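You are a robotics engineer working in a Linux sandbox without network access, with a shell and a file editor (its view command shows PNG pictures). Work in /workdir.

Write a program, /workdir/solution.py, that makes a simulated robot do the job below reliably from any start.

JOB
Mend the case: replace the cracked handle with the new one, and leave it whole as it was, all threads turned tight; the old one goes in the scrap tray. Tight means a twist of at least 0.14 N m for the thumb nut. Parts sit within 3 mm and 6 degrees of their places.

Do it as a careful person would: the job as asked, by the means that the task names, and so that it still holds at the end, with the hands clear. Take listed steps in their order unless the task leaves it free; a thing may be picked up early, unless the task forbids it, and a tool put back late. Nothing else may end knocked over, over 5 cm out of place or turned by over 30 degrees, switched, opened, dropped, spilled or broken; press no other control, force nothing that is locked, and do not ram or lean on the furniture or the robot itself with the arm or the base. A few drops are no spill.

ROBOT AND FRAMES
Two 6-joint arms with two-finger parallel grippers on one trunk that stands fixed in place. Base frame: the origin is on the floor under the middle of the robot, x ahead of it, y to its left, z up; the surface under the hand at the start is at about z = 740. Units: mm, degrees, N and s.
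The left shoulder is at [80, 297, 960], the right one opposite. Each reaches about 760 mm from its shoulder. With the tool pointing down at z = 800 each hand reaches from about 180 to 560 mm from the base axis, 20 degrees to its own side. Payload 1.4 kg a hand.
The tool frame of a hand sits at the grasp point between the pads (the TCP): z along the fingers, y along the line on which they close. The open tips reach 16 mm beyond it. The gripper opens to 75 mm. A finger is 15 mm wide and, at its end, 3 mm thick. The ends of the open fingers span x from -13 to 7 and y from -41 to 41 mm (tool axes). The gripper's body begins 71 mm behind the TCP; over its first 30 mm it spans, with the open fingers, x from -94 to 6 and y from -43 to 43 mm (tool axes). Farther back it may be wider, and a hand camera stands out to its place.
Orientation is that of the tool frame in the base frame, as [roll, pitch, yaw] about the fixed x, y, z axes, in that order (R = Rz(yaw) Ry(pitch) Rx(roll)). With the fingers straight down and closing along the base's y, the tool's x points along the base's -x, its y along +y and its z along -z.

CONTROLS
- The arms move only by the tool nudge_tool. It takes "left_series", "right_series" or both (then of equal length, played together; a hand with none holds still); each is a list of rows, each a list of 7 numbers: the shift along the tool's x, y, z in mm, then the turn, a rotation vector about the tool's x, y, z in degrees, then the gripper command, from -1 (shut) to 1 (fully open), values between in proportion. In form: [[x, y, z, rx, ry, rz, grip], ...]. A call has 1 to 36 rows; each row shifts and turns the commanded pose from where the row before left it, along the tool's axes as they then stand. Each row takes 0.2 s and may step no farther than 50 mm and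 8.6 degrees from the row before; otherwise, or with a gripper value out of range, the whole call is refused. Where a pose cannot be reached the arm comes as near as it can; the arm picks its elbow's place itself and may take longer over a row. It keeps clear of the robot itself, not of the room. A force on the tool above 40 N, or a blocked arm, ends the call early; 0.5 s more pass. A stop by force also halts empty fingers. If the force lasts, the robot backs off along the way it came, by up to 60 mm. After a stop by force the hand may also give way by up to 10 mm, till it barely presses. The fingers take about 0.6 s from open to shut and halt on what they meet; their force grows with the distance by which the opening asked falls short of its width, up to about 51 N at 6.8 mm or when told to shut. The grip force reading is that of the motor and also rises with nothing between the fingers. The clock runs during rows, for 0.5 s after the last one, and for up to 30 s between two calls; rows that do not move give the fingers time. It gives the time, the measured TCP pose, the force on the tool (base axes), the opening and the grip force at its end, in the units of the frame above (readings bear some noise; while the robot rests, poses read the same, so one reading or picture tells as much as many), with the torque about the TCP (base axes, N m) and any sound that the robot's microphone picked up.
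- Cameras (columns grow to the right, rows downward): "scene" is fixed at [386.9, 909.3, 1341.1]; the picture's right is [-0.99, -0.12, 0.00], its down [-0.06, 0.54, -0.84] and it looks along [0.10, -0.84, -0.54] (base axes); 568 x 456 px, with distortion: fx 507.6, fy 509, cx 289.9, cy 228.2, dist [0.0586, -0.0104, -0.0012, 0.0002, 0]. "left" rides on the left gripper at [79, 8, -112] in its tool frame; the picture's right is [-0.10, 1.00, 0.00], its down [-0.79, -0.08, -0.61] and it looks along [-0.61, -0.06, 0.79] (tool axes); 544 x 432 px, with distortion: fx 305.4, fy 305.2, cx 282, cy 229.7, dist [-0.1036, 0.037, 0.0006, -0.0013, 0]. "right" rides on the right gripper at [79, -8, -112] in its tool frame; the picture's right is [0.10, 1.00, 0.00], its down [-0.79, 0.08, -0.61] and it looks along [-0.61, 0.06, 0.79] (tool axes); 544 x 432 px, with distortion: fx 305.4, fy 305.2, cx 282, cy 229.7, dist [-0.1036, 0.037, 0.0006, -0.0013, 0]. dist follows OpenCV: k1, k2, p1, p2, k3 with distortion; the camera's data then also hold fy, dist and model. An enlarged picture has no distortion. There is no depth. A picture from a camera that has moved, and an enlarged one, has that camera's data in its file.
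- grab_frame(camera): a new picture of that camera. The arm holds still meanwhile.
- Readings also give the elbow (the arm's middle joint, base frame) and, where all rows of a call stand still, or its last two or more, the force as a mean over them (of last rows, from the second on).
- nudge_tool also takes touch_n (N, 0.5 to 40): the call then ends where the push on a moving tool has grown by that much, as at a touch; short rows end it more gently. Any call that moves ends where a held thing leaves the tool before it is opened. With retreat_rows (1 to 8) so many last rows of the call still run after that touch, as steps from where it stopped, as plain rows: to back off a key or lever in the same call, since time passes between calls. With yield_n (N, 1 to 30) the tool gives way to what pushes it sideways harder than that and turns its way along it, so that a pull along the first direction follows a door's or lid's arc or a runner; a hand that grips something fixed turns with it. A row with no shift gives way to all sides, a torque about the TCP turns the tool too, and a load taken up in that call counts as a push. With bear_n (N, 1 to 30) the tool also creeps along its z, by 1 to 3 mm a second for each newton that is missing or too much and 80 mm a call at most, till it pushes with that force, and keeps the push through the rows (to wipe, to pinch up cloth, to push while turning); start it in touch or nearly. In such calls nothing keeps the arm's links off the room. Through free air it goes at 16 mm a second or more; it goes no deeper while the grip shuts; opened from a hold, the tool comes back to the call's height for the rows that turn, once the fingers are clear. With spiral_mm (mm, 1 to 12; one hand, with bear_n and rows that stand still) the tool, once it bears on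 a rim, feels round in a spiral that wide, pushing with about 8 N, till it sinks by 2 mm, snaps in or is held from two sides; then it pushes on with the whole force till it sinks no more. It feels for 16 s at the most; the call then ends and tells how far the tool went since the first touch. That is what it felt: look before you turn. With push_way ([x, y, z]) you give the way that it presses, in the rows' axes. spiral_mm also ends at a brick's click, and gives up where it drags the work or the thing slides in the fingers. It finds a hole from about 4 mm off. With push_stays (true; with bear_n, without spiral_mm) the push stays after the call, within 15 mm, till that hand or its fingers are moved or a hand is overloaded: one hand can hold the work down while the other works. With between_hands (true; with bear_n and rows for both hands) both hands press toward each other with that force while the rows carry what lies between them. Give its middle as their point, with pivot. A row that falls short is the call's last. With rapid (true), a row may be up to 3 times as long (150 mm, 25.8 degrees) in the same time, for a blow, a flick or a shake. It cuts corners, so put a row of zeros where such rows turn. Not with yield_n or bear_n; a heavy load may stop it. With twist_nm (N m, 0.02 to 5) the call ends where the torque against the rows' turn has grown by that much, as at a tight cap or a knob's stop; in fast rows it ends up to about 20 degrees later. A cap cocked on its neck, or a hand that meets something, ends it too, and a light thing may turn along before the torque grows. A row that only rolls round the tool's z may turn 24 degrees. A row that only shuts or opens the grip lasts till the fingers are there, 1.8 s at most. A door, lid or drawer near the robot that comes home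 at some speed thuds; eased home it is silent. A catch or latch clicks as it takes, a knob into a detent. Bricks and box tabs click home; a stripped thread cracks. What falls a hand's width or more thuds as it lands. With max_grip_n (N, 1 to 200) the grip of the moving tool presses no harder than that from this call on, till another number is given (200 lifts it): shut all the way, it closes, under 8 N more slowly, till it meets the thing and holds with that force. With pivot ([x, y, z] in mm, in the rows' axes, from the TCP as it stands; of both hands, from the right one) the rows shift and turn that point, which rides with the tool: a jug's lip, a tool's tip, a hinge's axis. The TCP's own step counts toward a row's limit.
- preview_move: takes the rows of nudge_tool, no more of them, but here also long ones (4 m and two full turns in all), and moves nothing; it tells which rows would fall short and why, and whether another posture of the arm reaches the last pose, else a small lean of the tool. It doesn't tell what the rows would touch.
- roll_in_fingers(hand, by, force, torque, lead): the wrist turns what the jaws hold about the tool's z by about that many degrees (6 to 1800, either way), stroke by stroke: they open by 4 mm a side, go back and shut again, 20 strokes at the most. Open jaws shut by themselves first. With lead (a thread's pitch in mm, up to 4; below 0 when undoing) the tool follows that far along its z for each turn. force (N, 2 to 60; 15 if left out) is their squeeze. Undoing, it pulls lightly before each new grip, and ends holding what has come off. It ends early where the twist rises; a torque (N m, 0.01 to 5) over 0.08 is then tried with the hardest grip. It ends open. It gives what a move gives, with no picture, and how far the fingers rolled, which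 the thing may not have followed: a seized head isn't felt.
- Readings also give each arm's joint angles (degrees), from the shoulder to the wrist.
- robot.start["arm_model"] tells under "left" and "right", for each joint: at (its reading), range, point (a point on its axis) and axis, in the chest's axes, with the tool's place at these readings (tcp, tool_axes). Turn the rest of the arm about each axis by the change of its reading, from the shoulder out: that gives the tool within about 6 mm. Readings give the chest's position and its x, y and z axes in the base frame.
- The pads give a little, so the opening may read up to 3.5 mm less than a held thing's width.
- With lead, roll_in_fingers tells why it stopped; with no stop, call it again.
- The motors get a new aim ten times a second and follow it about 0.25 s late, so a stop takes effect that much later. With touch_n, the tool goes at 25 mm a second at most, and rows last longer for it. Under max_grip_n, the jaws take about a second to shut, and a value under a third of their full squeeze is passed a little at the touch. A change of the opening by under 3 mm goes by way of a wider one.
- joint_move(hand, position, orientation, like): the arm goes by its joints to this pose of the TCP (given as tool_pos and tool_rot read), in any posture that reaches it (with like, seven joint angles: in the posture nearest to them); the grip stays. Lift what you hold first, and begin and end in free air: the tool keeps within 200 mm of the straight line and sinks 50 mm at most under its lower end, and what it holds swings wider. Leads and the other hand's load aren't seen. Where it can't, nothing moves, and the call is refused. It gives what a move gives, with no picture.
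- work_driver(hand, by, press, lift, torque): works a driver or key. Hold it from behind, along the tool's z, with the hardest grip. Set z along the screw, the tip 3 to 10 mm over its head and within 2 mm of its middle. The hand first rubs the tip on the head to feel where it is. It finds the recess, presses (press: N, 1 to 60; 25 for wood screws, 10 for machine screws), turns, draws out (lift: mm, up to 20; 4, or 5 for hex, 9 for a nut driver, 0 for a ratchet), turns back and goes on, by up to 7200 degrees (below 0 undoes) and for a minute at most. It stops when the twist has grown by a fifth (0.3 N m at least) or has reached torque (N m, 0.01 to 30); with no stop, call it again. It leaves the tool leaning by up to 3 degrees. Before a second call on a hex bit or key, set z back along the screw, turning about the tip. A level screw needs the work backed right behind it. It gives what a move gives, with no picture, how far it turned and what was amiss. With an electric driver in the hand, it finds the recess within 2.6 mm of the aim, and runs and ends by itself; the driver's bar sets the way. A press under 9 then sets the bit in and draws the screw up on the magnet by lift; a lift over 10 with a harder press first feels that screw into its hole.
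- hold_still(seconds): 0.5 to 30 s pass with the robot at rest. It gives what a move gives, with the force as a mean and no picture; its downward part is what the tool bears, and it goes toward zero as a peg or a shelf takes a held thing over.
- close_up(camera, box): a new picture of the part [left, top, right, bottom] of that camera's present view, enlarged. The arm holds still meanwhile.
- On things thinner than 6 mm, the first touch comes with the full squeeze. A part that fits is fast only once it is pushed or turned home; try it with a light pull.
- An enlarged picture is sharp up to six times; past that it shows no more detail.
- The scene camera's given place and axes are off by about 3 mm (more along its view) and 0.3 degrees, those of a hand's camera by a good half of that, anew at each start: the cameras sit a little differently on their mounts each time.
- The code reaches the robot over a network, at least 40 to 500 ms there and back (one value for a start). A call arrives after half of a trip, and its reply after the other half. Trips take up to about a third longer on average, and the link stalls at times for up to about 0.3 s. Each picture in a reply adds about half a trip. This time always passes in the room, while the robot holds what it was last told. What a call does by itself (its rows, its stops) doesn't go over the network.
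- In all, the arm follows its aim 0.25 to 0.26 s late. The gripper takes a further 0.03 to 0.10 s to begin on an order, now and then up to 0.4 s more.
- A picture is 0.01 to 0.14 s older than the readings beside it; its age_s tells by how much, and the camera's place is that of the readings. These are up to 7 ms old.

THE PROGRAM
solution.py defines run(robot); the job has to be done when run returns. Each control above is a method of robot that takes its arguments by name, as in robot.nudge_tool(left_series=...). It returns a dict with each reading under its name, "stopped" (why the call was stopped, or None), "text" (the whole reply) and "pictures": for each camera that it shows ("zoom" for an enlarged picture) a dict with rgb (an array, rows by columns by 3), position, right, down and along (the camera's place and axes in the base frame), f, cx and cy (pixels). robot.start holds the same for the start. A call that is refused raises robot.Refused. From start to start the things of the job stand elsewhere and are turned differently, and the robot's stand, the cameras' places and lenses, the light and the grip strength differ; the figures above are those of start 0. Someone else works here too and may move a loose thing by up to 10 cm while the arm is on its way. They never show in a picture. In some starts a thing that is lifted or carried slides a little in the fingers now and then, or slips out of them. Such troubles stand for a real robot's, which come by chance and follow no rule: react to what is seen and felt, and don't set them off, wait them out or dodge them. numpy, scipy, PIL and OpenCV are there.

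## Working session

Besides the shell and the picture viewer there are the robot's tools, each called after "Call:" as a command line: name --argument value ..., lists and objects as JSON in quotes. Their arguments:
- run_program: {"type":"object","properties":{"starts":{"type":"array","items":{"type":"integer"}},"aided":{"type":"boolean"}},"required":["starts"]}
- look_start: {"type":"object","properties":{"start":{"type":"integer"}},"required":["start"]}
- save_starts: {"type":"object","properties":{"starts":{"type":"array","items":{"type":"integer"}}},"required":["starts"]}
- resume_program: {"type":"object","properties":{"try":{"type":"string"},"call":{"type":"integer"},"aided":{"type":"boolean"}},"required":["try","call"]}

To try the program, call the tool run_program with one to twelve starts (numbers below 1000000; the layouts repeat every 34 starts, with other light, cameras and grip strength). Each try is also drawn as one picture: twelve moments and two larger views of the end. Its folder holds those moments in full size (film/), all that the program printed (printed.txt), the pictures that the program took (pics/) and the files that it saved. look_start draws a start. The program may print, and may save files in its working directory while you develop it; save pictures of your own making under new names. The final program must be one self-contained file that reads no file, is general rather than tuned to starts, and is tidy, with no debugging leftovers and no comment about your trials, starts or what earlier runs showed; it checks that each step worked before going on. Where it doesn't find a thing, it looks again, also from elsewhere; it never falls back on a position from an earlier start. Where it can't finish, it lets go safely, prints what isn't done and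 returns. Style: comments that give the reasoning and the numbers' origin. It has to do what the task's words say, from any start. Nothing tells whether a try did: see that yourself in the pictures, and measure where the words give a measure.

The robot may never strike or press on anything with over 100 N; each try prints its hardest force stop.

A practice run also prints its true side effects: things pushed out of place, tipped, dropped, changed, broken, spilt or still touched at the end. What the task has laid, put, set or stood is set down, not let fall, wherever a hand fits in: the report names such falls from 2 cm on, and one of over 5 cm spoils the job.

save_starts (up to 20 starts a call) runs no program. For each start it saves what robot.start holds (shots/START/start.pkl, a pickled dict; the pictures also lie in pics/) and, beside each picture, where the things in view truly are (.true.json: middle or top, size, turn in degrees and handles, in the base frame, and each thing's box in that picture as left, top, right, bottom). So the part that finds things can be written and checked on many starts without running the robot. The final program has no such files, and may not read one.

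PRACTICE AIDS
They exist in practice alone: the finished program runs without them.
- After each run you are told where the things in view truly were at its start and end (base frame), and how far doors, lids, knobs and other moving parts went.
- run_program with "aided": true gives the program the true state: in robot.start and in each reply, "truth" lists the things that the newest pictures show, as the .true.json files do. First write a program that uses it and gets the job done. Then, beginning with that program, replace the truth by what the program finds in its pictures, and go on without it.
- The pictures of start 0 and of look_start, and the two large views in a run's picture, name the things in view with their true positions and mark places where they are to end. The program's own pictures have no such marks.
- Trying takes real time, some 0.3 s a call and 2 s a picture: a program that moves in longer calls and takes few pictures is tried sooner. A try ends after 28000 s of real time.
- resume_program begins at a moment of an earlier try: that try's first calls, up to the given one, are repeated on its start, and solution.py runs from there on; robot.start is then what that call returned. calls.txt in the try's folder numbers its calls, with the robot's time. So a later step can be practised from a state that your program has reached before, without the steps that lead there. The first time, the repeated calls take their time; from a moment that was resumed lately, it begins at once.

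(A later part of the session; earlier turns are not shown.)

Call:
run_program --starts '[3101,3104,3107,3110,3113,3116,3119,3122,3125,3128,3131,3134]'

```text
start 3101: the program ran to its end; ended at 775 s after 412 calls; force stops 0; side effects: none; picture: runs/024_start3101/film.png
truly, at the start (base frame, mm): handle middle [438.0, 227.0, 765.0], turned -16.0 degrees; thumb nut middle [415.0, 50.0, 853.0], turned -90.0 degrees; thumb nut middle [415.0, -150.0, 853.0], turned -90.0 degrees; cracked handle middle [415.0, -50.0, 865.0], turned -90.0 degrees; scrap tray top [365.0, -295.0, 744.0], turned -90.0 degrees; case middle [414.0, -50.0, 796.0], turned -90.0 degrees; scrap tray middle [365.0, -295.0, 755.0], turned -90.0 degrees; leather ring middle [305.0, -490.0, 746.0], turned -90.0 degrees; leather ring middle [385.0, -490.0, 746.0], turned -90.0 degrees; leaflet middle [687.0, -40.0, 873.0], turned -91.0 degrees; steel washer middle [465.0, -482.0, 744.0], turned -90.0 degrees
truly, at the end (base frame, mm): handle middle [413.0, -51.0, 865.0], turned -90.0 degrees; thumb nut middle [414.0, 50.0, 853.0], turned -80.0 degrees; thumb nut middle [414.0, -150.0, 853.0], turned -78.0 degrees; cracked handle middle [362.0, -296.0, 769.0], turned -179.0 degrees; scrap tray top [365.0, -295.0, 744.0], turned -90.0 degrees; scrap tray middle [365.0, -295.0, 755.0], turned -90.0 degrees; leather ring middle [305.0, -490.0, 746.0], turned -90.0 degrees; leather ring middle [385.0, -490.0, 746.0], turned -90.0 degrees; case middle [412.0, -50.0, 796.0], turned -90.0 degrees; rubber end cap middle [290.0, -575.0, 759.0], turned -90.0 degrees; steel washer middle [465.0, -482.0, 744.0], turned -90.0 degrees; plug stand middle [290.0, -575.0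, 748.0], turned -90.0 degrees; leather ring middle [370.0, -565.0, 746.0], turned -90.0 degrees; maul head middle [460.0, -565.0, 770.0], turned -90.0 degrees
The case is mended.

start 3104: the program ran to its end; ended at 1036 s after 589 calls; force stops 0; side effects: none; picture: runs/024_start3104/film.png
truly, at the start (base frame, mm): handle middle [501.0, 294.0, 765.0], turned -8.0 degrees; thumb nut middle [465.0, 200.0, 853.0], turned -90.0 degrees; thumb nut middle [465.0, 0.0, 853.0], turned -90.0 degrees; cracked handle middle [465.0, 100.0, 865.0], turned -90.0 degrees; scrap tray top [415.0, -145.0, 744.0], turned -90.0 degrees; scrap tray middle [415.0, -145.0, 755.0], turned -90.0 degrees; case middle [463.0, 100.0, 796.0], turned -90.0 degrees; leather ring middle [355.0, -340.0, 746.0], turned -90.0 degrees; leather ring middle [435.0, -340.0, 746.0], turned -90.0 degrees; rubber end cap middle [340.0, -425.0, 759.0], turned -90.0 degrees; steel washer middle [515.0, -332.0, 744.0], turned -90.0 degrees; plug stand middle [340.0, -425.0, 748.0], turned -90.0 degrees
truly, at the end (base frame, mm): handle middle [464.0, 100.0, 865.0], turned -90.0 degrees; thumb nut middle [464.0, 200.0, 853.0], turned -78.0 degrees; thumb nut middle [464.0, 0.0, 853.0], turned -22.0 degrees; cracked handle middle [415.0, -142.0, 769.0], turned -179.0 degrees; scrap tray top [415.0, -145.0, 744.0], turned -90.0 degrees; leather ring middle [355.0, -340.0, 746.0], turned -90.0 degrees; rubber end cap middle [340.0, -425.0, 759.0], turned -90.0 degrees; plug stand middle [340.0, -425.0, 748.0], turned -90.0 degrees; leather ring middle [435.0, -340.0, 746.0], turned -90.0 degrees; leather ring middle [420.0, -415.0, 746.0], turned -90.0 degrees; scrap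 tray middle [415.0, -145.0, 755.0], turned -90.0 degrees; case middle [463.0, 100.0, 796.0], turned -90.0 degrees; maul head middle [510.0, -415.0, 770.0], turned -90.0 degrees; steel washer middle [515.0, -332.0, 744.0], turned -90.0 degrees; maul core middle [465.0, -560.0, 850.0], turned -90.0 degrees
The case is mended.

start 3107: the program ran to its end; ended at 729 s after 397 calls; force stops 0; side effects: none; picture: runs/024_start3107/film.png
truly, at the start (base frame, mm): handle middle [429.0, 344.0, 765.0], turned 161.0 degrees; thumb nut middle [415.0, 200.0, 853.0], turned -90.0 degrees; thumb nut middle [415.0, 0.0, 853.0], turned -90.0 degrees; cracked handle middle [415.0, 100.0, 865.0], turned -90.0 degrees; scrap tray top [365.0, -145.0, 744.0], turned -90.0 degrees; case middle [413.0, 100.0, 796.0], turned -90.0 degrees; scrap tray middle [365.0, -145.0, 755.0], turned -90.0 degrees; leather ring middle [305.0, -340.0, 746.0], turned -90.0 degrees; leather ring middle [385.0, -340.0, 746.0], turned -90.0 degrees; steel washer middle [465.0, -332.0, 744.0], turned -90.0 degrees
truly, at the end (base frame, mm): handle middle [413.0, 101.0, 865.0], turned 90.0 degrees; thumb nut middle [413.0, 200.0, 853.0], turned -79.0 degrees; thumb nut middle [413.0, 0.0, 853.0], turned -85.0 degrees; cracked handle middle [362.0, -146.0, 769.0], turned -179.0 degrees; scrap tray top [365.0, -145.0, 744.0], turned -90.0 degrees; leather ring middle [305.0, -340.0, 746.0], turned -90.0 degrees; rubber end cap middle [290.0, -425.0, 759.0], turned -90.0 degrees; leather ring middle [385.0, -340.0, 746.0], turned -90.0 degrees; plug stand middle [290.0, -425.0, 748.0], turned -90.0 degrees; leather ring middle [370.0, -415.0, 746.0], turned -90.0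 degrees; scrap tray middle [365.0, -145.0, 755.0], turned -90.0 degrees; maul head middle [460.0, -415.0, 770.0], turned -90.0 degrees; steel washer middle [465.0, -332.0, 744.0], turned -90.0 degrees; case middle [412.0, 100.0, 796.0], turned -90.0 degrees; maul core middle [415.0, -560.0, 850.0], turned -90.0 degrees
The case is mended.

start 3110: the program ran to its end; ended at 808 s after 503 calls; force stops 0; side effects: none; picture: runs/024_start3110/film.png
truly, at the start (base frame, mm): handle middle [456.0, 365.0, 765.0], turned 169.0 degrees; thumb nut middle [465.0, 200.0, 853.0], turned -90.0 degrees; thumb nut middle [465.0, 0.0, 853.0], turned -90.0 degrees; cracked handle middle [465.0, 100.0, 865.0], turned -90.0 degrees; scrap tray top [415.0, -145.0, 744.0], turned -90.0 degrees; case middle [463.0, 100.0, 796.0], turned -90.0 degrees; scrap tray middle [415.0, -145.0, 755.0], turned -90.0 degrees; leather ring middle [355.0, -340.0, 746.0], turned -90.0 degrees; leather ring middle [435.0, -340.0, 746.0], turned -90.0 degrees
truly, at the end (base frame, mm): handle middle [463.0, 98.0, 865.0], turned 90.0 degrees; thumb nut middle [464.0, 199.0, 853.0], turned -73.0 degrees; thumb nut middle [463.0, -1.0, 853.0], turned -15.0 degrees; cracked handle middle [417.0, -143.0, 769.0], turned -180.0 degrees; scrap tray top [415.0, -145.0, 744.0], turned -90.0 degrees; leather ring middle [355.0, -340.0, 746.0], turned -90.0 degrees; rubber end cap middle [340.0, -425.0, 759.0], turned -90.0 degrees; plug stand middle [340.0, -425.0, 748.0], turned -90.0 degrees; leather ring middle [435.0, -340.0, 746.0], turned -90.0 degrees; leather ring middle [420.0, -415.0, 746.0], turned -90.0 degrees; scrap tray middle [415.0, -145.0, 755.0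], turned -90.0 degrees; case middle [462.0, 99.0, 796.0], turned -90.0 degrees; maul head middle [510.0, -415.0, 770.0], turned -90.0 degrees; steel washer middle [515.0, -332.0, 744.0], turned -90.0 degrees; maul core middle [465.0, -560.0, 850.0], turned -90.0 degrees
The case is mended.

start 3113: the program ran to its end; ended at 696 s after 373 calls; force stops 0; side effects: none; picture: runs/024_start3113/film.png
truly, at the start (base frame, mm): handle middle [486.0, 282.0, 765.0], turned -164.0 degrees; thumb nut middle [465.0, 150.0, 853.0], turned -90.0 degrees; thumb nut middle [465.0, -50.0, 853.0], turned -90.0 degrees; cracked handle middle [465.0, 50.0, 865.0], turned -90.0 degrees; scrap tray top [415.0, -195.0, 744.0], turned -90.0 degrees; case middle [463.0, 50.0, 796.0], turned -90.0 degrees; scrap tray middle [415.0, -195.0, 755.0], turned -90.0 degrees; leather ring middle [355.0, -390.0, 746.0], turned -90.0 degrees; leather ring middle [435.0, -390.0, 746.0], turned -90.0 degrees
truly, at the end (base frame, mm): handle middle [462.0, 50.0, 865.0], turned 90.0 degrees; thumb nut middle [463.0, 151.0, 853.0], turned -77.0 degrees; thumb nut middle [464.0, -49.0, 853.0], turned 69.0 degrees; cracked handle middle [416.0, -195.0, 769.0], turned -180.0 degrees; scrap tray top [415.0, -195.0, 744.0], turned -90.0 degrees; leather ring middle [355.0, -390.0, 746.0], turned -90.0 degrees; rubber end cap middle [340.0, -475.0, 759.0], turned -90.0 degrees; scrap tray middle [415.0, -195.0, 755.0], turned -90.0 degrees; plug stand middle [340.0, -475.0, 748.0], turned -90.0 degrees; leather ring middle [435.0, -390.0, 746.0], turned -90.0 degrees; leather ring middle [420.0, -465.0, 746.0], turned -90.0 degrees; steel washer middle [515.0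, -382.0, 744.0], turned -90.0 degrees; maul head middle [510.0, -465.0, 770.0], turned -90.0 degrees; case middle [462.0, 51.0, 796.0], turned -90.0 degrees; maul core middle [465.0, -610.0, 850.0], turned -90.0 degrees
The case is mended.

start 3116: the program ran to its end; ended at 814 s after 446 calls; force stops 0; side effects: none; picture: runs/024_start3116/film.png
truly, at the start (base frame, mm): handle middle [364.0, 315.0, 765.0], turned 5.0 degrees; thumb nut middle [465.0, 200.0, 853.0], turned -90.0 degrees; thumb nut middle [465.0, 0.0, 853.0], turned -90.0 degrees; cracked handle middle [465.0, 100.0, 865.0], turned -90.0 degrees; scrap tray top [415.0, -145.0, 744.0], turned -90.0 degrees; scrap tray middle [415.0, -145.0, 755.0], turned -90.0 degrees; case middle [463.0, 100.0, 796.0], turned -90.0 degrees; leather ring middle [355.0, -340.0, 746.0], turned -90.0 degrees; leather ring middle [435.0, -340.0, 746.0], turned -90.0 degrees; rubber end cap middle [340.0, -425.0, 759.0], turned -90.0 degrees
truly, at the end (base frame, mm): handle middle [466.0, 100.0, 865.0], turned -91.0 degrees; thumb nut middle [466.0, 200.0, 853.0], turned -80.0 degrees; thumb nut middle [465.0, 0.0, 853.0], turned -86.0 degrees; cracked handle middle [416.0, -145.0, 769.0], turned -179.0 degrees; scrap tray top [415.0, -145.0, 744.0], turned -90.0 degrees; leather ring middle [355.0, -340.0, 746.0], turned -90.0 degrees; rubber end cap middle [340.0, -425.0, 759.0], turned -90.0 degrees; plug stand middle [340.0, -425.0, 748.0], turned -90.0 degrees; leather ring middle [435.0, -340.0, 746.0], turned -90.0 degrees; leather ring middle [420.0, -415.0, 746.0], turned -90.0 degrees; scrap tray middle [415.0, -145.0, 755.0], turned -90.0 degrees; case middle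 [464.0, 100.0, 796.0], turned -90.0 degrees; maul head middle [510.0, -415.0, 770.0], turned -90.0 degrees; steel washer middle [515.0, -332.0, 744.0], turned -90.0 degrees; maul core middle [465.0, -560.0, 850.0], turned -90.0 degrees
The case is mended.

start 3119: the program ran to its end; ended at 799 s after 400 calls; force stops 0; side effects: none; picture: runs/024_start3119/film.png
truly, at the start (base frame, mm): handle middle [439.0, 380.0, 765.0], turned -168.0 degrees; thumb nut middle [415.0, 200.0, 853.0], turned -90.0 degrees; thumb nut middle [415.0, 0.0, 853.0], turned -90.0 degrees; cracked handle middle [415.0, 100.0, 865.0], turned -90.0 degrees; scrap tray top [365.0, -145.0, 744.0], turned -90.0 degrees; case middle [413.0, 100.0, 796.0], turned -90.0 degrees; scrap tray middle [365.0, -145.0, 755.0], turned -90.0 degrees; leather ring middle [305.0, -340.0, 746.0], turned -90.0 degrees; leather ring middle [385.0, -340.0, 746.0], turned -90.0 degrees; steel washer middle [465.0, -332.0, 744.0], turned -90.0 degrees; rubber end cap middle [290.0, -425.0, 759.0], turned -90.0 degrees; plug stand middle [290.0, -425.0, 748.0], turned -90.0 degrees; leather ring middle [370.0, -415.0, 746.0], turned -90.0 degrees
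truly, at the end (base frame, mm): handle middle [414.0, 99.0, 865.0], turned 90.0 degrees; thumb nut middle [414.0, 200.0, 853.0], turned -74.0 degrees; thumb nut middle [414.0, 0.0, 853.0], turned -82.0 degrees; cracked handle middle [364.0, -145.0, 769.0], turned -179.0 degrees; scrap tray top [365.0, -145.0, 744.0], turned -90.0 degrees; leather ring middle [305.0, -340.0, 746.0], turned -90.0 degrees; rubber end cap middle [290.0, -425.0, 759.0], turned -90.0 degrees; leather ring middle [385.0, -340.0, 746.0], turned -90.0 degrees; plug stand middle [290.0, -425.0, 748.0], turned -90.0 degrees; leather ring middle [370.0, -415.0, 746.0], turned -90.0 degrees; scrap tray middle [365.0, -145.0, 755.0], turned -90.0 degrees; maul head middle [460.0, -415.0, 770.0], turned -90.0 degrees; case middle [413.0, 100.0, 796.0], turned -90.0 degrees; steel washer middle [465.0, -332.0, 744.0], turned -90.0 degrees; maul core middle [415.0, -560.0, 850.0], turned -90.0 degrees
The case is mended.

start 3122: the program ran to its end; ended at 689 s after 394 calls; force stops 0; side effects: none; picture: runs/024_start3122/film.png
truly, at the start (base frame, mm): handle middle [446.0, 429.0, 765.0], turned -5.0 degrees; thumb nut middle [465.0, 250.0, 853.0], turned -90.0 degrees; thumb nut middle [465.0, 50.0, 853.0], turned -90.0 degrees; cracked handle middle [465.0, 150.0, 865.0], turned -90.0 degrees; scrap tray top [415.0, -95.0, 744.0], turned -90.0 degrees; case middle [463.0, 150.0, 796.0], turned -90.0 degrees; scrap tray middle [415.0, -95.0, 755.0], turned -90.0 degrees; leather ring middle [355.0, -290.0, 746.0], turned -90.0 degrees; leather ring middle [435.0, -290.0, 746.0], turned -90.0 degrees; rubber end cap middle [340.0, -375.0, 759.0], turned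 -90.0 degrees; steel washer middle [515.0, -282.0, 744.0], turned -90.0 degrees; plug stand middle [340.0, -375.0, 748.0], turned -90.0 degrees
truly, at the end (base frame, mm): handle middle [463.0, 150.0, 865.0], turned -90.0 degrees; thumb nut middle [463.0, 250.0, 853.0], turned -75.0 degrees; thumb nut middle [464.0, 50.0, 853.0], turned -102.0 degrees; cracked handle middle [412.0, -95.0, 769.0], turned -1.0 degrees; scrap tray top [415.0, -95.0, 744.0], turned -90.0 degrees; rubber end cap middle [340.0, -375.0, 759.0], turned -90.0 degrees; leather ring middle [355.0, -290.0, 746.0], turned -90.0 degrees; plug stand middle [340.0, -375.0, 748.0], turned -90.0 degrees; leather ring middle [420.0, -365.0, 746.0], turned -90.0 degrees; leather ring middle [435.0, -290.0, 746.0], turned -90.0 degrees; case middle [462.0, 150.0, 796.0], turned -90.0 degrees; maul head middle [510.0, -365.0, 770.0], turned -90.0 degrees; maul core middle [465.0, -510.0, 850.0], turned -90.0 degrees; scrap tray middle [415.0, -95.0, 755.0], turned -90.0 degrees; steel washer middle [515.0, -282.0, 744.0], turned -90.0 degrees
The case is mended.

start 3125: the program ran to its end; ended at 853 s after 448 calls; force stops 0; side effects: none; picture: runs/024_start3125/film.png
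truly, at the start (base frame, mm): handle middle [369.0, 372.0, 765.0], turned 21.0 degrees; thumb nut middle [465.0, 200.0, 853.0], turned -90.0 degrees; thumb nut middle [465.0, 0.0, 853.0], turned -90.0 degrees; cracked handle middle [465.0, 100.0, 865.0], turned -90.0 degrees; scrap tray top [415.0, -145.0, 744.0], turned -90.0 degrees; case middle [463.0, 100.0, 796.0], turned -90.0 degrees; scrap tray middle [415.0, -145.0, 755.0], turned -90.0 degrees; leather ring middle [355.0, -340.0, 746.0], turned -90.0 degrees; leather ring middle [435.0, -340.0, 746.0], turned -90.0 degrees; rubber end cap middle [340.0, -425.0, 759.0], turned -90.0 degrees; steel washer middle [515.0, -332.0, 744.0], turned -90.0 degrees; plug stand middle [340.0, -425.0, 748.0], turned -90.0 degrees
truly, at the end (base frame, mm): handle middle [463.0, 101.0, 865.0], turned -90.0 degrees; thumb nut middle [463.0, 200.0, 853.0], turned -72.0 degrees; thumb nut middle [464.0, 0.0, 853.0], turned -27.0 degrees; cracked handle middle [420.0, -140.0, 769.0], turned -179.0 degrees; scrap tray top [415.0, -145.0, 744.0], turned -90.0 degrees; leather ring middle [355.0, -340.0, 746.0], turned -90.0 degrees; rubber end cap middle [340.0, -425.0, 759.0], turned -90.0 degrees; plug stand middle [340.0, -425.0, 748.0], turned -90.0 degrees; leather ring middle [435.0, -340.0, 746.0], turned -90.0 degrees; leather ring middle [420.0, -415.0, 746.0], turned -90.0 degrees; scrap tray middle [415.0, -145.0, 755.0], turned -90.0 degrees; case middle [462.0, 100.0, 796.0], turned -90.0 degrees; maul head middle [510.0, -415.0, 770.0], turned -90.0 degrees; steel washer middle [515.0, -332.0, 744.0], turned -90.0 degrees; maul core middle [465.0, -560.0, 850.0], turned -90.0 degrees
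The case is mended.

start 3128: the program ran to its end; ended at 804 s after 462 calls; force stops 0; side effects: none; picture: runs/024_start3128/film.png
truly, at the start (base frame, mm): handle middle [548.0, 412.0, 765.0], turned 152.0 degrees; thumb nut middle [515.0, 250.0, 853.0], turned -90.0 degrees; thumb nut middle [515.0, 50.0, 853.0], turned -90.0 degrees; cracked handle middle [515.0, 150.0, 865.0], turned -90.0 degrees; scrap tray top [465.0, -95.0, 744.0], turned -90.0 degrees; scrap tray middle [465.0, -95.0, 755.0], turned -90.0 degrees; case middle [513.0, 150.0, 796.0], turned -90.0 degrees; leather ring middle [405.0, -290.0, 746.0], turned -90.0 degrees; leather ring middle [485.0, -290.0, 746.0], turned -90.0 degrees; rubber end cap middle [390.0, -375.0, 759.0], turned -90.0 degrees
truly, at the end (base frame, mm): handle middle [513.0, 150.0, 865.0], turned 90.0 degrees; thumb nut middle [514.0, 250.0, 853.0], turned 71.0 degrees; thumb nut middle [514.0, 50.0, 853.0], turned -34.0 degrees; cracked handle middle [463.0, -98.0, 769.0], turned -1.0 degrees; rubber end cap middle [390.0, -375.0, 759.0], turned -90.0 degrees; leather ring middle [405.0, -290.0, 746.0], turned -90.0 degrees; plug stand middle [390.0, -375.0, 748.0], turned -90.0 degrees; leather ring middle [470.0, -365.0, 746.0], turned -90.0 degrees; leather ring middle [485.0, -290.0, 746.0], turned -90.0 degrees; case middle [512.0, 150.0, 796.0], turned -90.0 degrees; maul core middle [515.0, -510.0, 850.0], turned -90.0 degrees; maul head middle [560.0, -365.0, 770.0], turned -90.0 degrees; scrap tray middle [465.0, -95.0, 755.0], turned -90.0 degrees; steel washer middle [565.0, -282.0, 744.0], turned -90.0 degrees
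The case is mended.

start 3131: the program ran to its end; ended at 728 s after 435 calls; force stops 0; side effects: none; picture: runs/024_start3131/film.png
truly, at the start (base frame, mm): handle middle [391.0, 186.0, 765.0], turned -173.0 degrees; thumb nut middle [465.0, 100.0, 853.0], turned -90.0 degrees; thumb nut middle [465.0, -100.0, 853.0], turned -90.0 degrees; cracked handle middle [465.0, 0.0, 865.0], turned -90.0 degrees; scrap tray top [415.0, -245.0, 744.0], turned -90.0 degrees; case middle [463.0, 0.0, 796.0], turned -90.0 degrees; scrap tray middle [415.0, -245.0, 755.0], turned -90.0 degrees; leather ring middle [355.0, -440.0, 746.0], turned -90.0 degrees; leather ring middle [435.0, -440.0, 746.0], turned -90.0 degrees
truly, at the end (base frame, mm): handle middle [464.0, -1.0, 865.0], turned 90.0 degrees; thumb nut middle [464.0, 100.0, 853.0], turned -77.0 degrees; thumb nut middle [465.0, -100.0, 853.0], turned -88.0 degrees; cracked handle middle [416.0, -244.0, 769.0], turned -179.0 degrees; scrap tray top [415.0, -245.0, 744.0], turned -90.0 degrees; scrap tray middle [415.0, -245.0, 755.0], turned -90.0 degrees; leather ring middle [355.0, -440.0, 746.0], turned -90.0 degrees; leather ring middle [435.0, -440.0, 746.0], turned -90.0 degrees; rubber end cap middle [340.0, -525.0, 759.0], turned -90.0 degrees; plug stand middle [340.0, -525.0, 748.0], turned -90.0 degrees; leather ring middle [420.0, -515.0, 746.0], turned -90.0 degrees; steel washer middle [515.0, -432.0, 744.0], turned -90.0 degrees; maul head middle [510.0, -515.0, 770.0], turned -90.0 degrees; case middle [463.0, 0.0, 796.0], turned -90.0 degrees
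The case is mended.

start 3134: the program ran to its end; ended at 835 s after 543 calls; force stops 0; side effects: none; picture: runs/024_start3134/film.png
truly, at the start (base frame, mm): handle middle [470.0, 377.0, 765.0], turned 16.0 degrees; thumb nut middle [515.0, 250.0, 853.0], turned -90.0 degrees; thumb nut middle [515.0, 50.0, 853.0], turned -90.0 degrees; cracked handle middle [515.0, 150.0, 865.0], turned -90.0 degrees; scrap tray top [465.0, -95.0, 744.0], turned -90.0 degrees; scrap tray middle [465.0, -95.0, 755.0], turned -90.0 degrees; case middle [513.0, 150.0, 796.0], turned -90.0 degrees; leather ring middle [405.0, -290.0, 746.0], turned -90.0 degrees; leather ring middle [485.0, -290.0, 746.0], turned -90.0 degrees; rubber end cap middle [390.0, -375.0, 759.0], turned -90.0 degrees; plug stand middle [390.0, -375.0, 748.0], turned -90.0 degrees
truly, at the end (base frame, mm): handle middle [513.0, 149.0, 865.0], turned -90.0 degrees; thumb nut middle [513.0, 250.0, 853.0], turned -36.0 degrees; thumb nut middle [513.0, 50.0, 853.0], turned -75.0 degrees; cracked handle middle [466.0, -98.0, 769.0], turned 0.0 degrees; scrap tray top [465.0, -95.0, 744.0], turned -90.0 degrees; rubber end cap middle [390.0, -375.0, 759.0], turned -90.0 degrees; leather ring middle [405.0, -290.0, 746.0], turned -90.0 degrees; plug stand middle [390.0, -375.0, 748.0], turned -90.0 degrees; leather ring middle [470.0, -365.0, 746.0], turned -90.0 degrees; leather ring middle [485.0, -290.0, 746.0], turned -90.0 degrees; case middle [512.0, 150.0, 796.0], turned -90.0 degrees; maul core middle [515.0, -510.0, 850.0], turned -90.0 degrees; maul head middle [560.0, -365.0, 770.0], turned -90.0 degrees; scrap tray middle [465.0, -95.0, 755.0], turned -90.0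 degrees; steel washer middle [565.0, -282.0, 744.0], turned -90.0 degrees
The case is mended.
```

```bash
cd /workdir; cp solution.py final_024.py; cp -r src src_024; ls runs/024_start3104 | head; head -5 runs/024_start3104/calls.txt | cut -c1-200; for r in runs/024_*; do echo $r $(grep -c 'twist_nm.*0.3' $r/calls.txt) $(grep -c 'torque grew' $r/calls.txt); done; sed -n '60,75p' runs/024_start3104/calls.txt | cut -c1-160
```

```text
calls.txt
film
film.png
pics
printed.txt
solution.py
1 2.1 s nudge_tool
2 5.8 s nudge_tool
3 6.2 s close_up
4 6.7 s close_up
5 7.2 s close_up
runs/024_start3101 0 0
runs/024_start3104 0 0
runs/024_start3107 0 0
runs/024_start3110 0 0
runs/024_start3113 0 0
runs/024_start3116 0 0
runs/024_start3119 0 0
runs/024_start3122 0 0
runs/024_start3125 0 0
runs/024_start3128 0 0
runs/024_start3131 0 0
runs/024_start3134 0 0
60 127.4 s close_up
61 132.2 s nudge_tool
62 136.9 s nudge_tool
63 137.2 s close_up
64 138.7 s nudge_tool
65 140.0 s nudge_tool
66 141.2 s nudge_tool
67 145.9 s nudge_tool
68 146.3 s close_up
69 147.9 s nudge_tool
70 148.2 s close_up
71 149.7 s nudge_tool
72 154.8 s nudge_tool
73 155.2 s close_up
74 156.7 s nudge_tool
75 158.0 s nudge_tool
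```

View /workdir/runs/024_start3104/film.png

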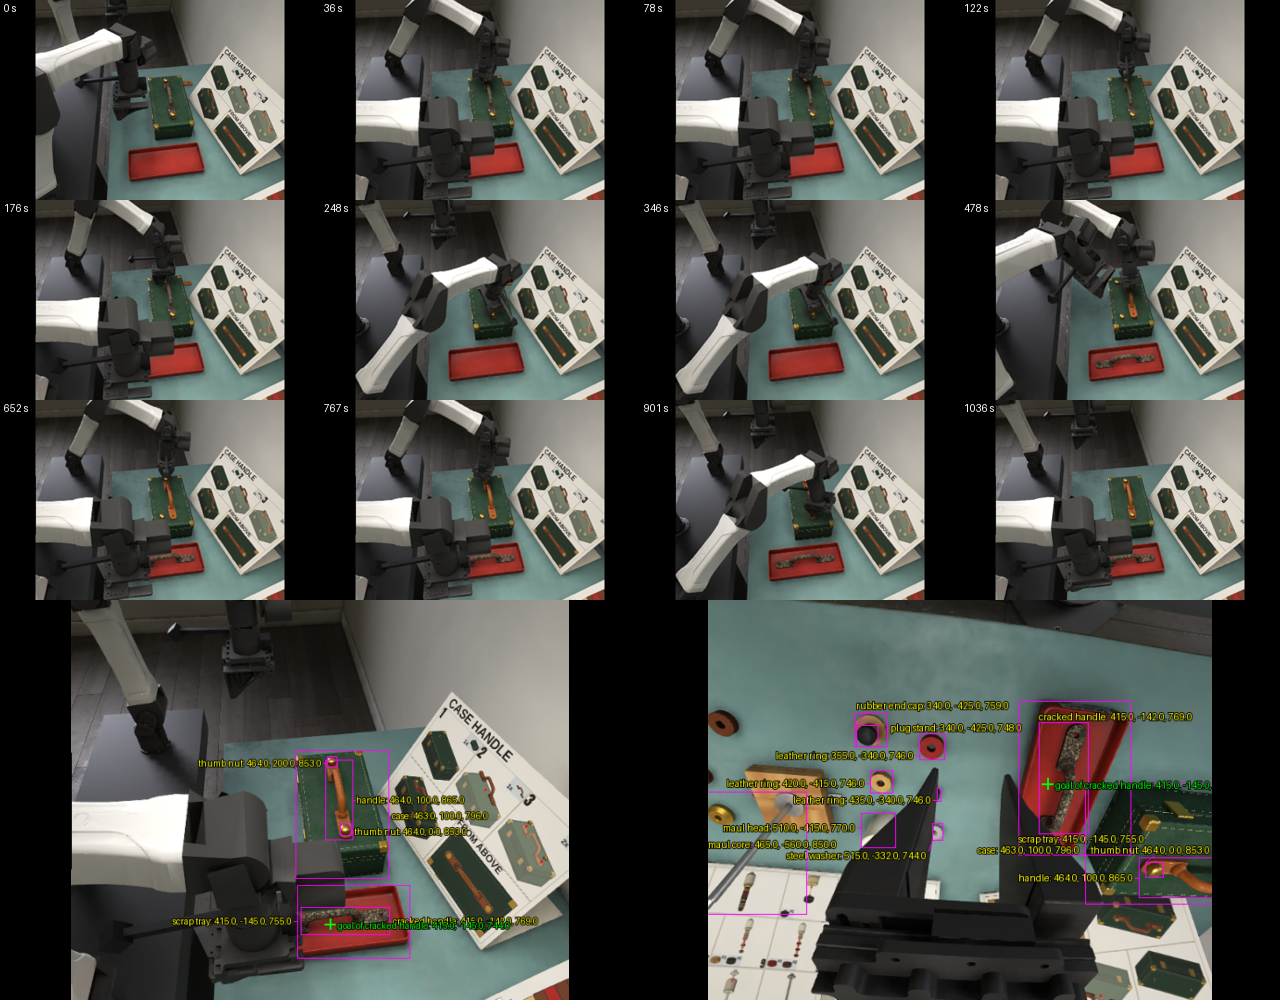

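```bash
cd /workdir && cmp solution.py final_024.py && echo same && python3 lint.py solution.py; wc -l solution.py; grep -nE "open\(|pickle|truth|np\.load|imread|imwrite" solution.py; ls -d runs/024_* | wc -l; for d in runs/024_*; do echo "$d: $(tail -n 3 $d/printed.txt | tr '\n' '|')"; done
```

```text
same
unused local outline reach
unused local outline eye
unused local outline reach
undefined set()
long []
1643 solution.py
12
runs/024_start3101: The case is mended.|
runs/024_start3104: The case is mended.|
runs/024_start3107: The case is mended.|
runs/024_start3110: The case is mended.|
runs/024_start3113: The case is mended.|
runs/024_start3116: The case is mended.|
runs/024_start3119: The case is mended.|
runs/024_start3122: The case is mended.|
runs/024_start3125: The case is mended.|
runs/024_start3128: The case is mended.|
runs/024_start3131: The case is mended.|
runs/024_start3134: The case is mended.|
```

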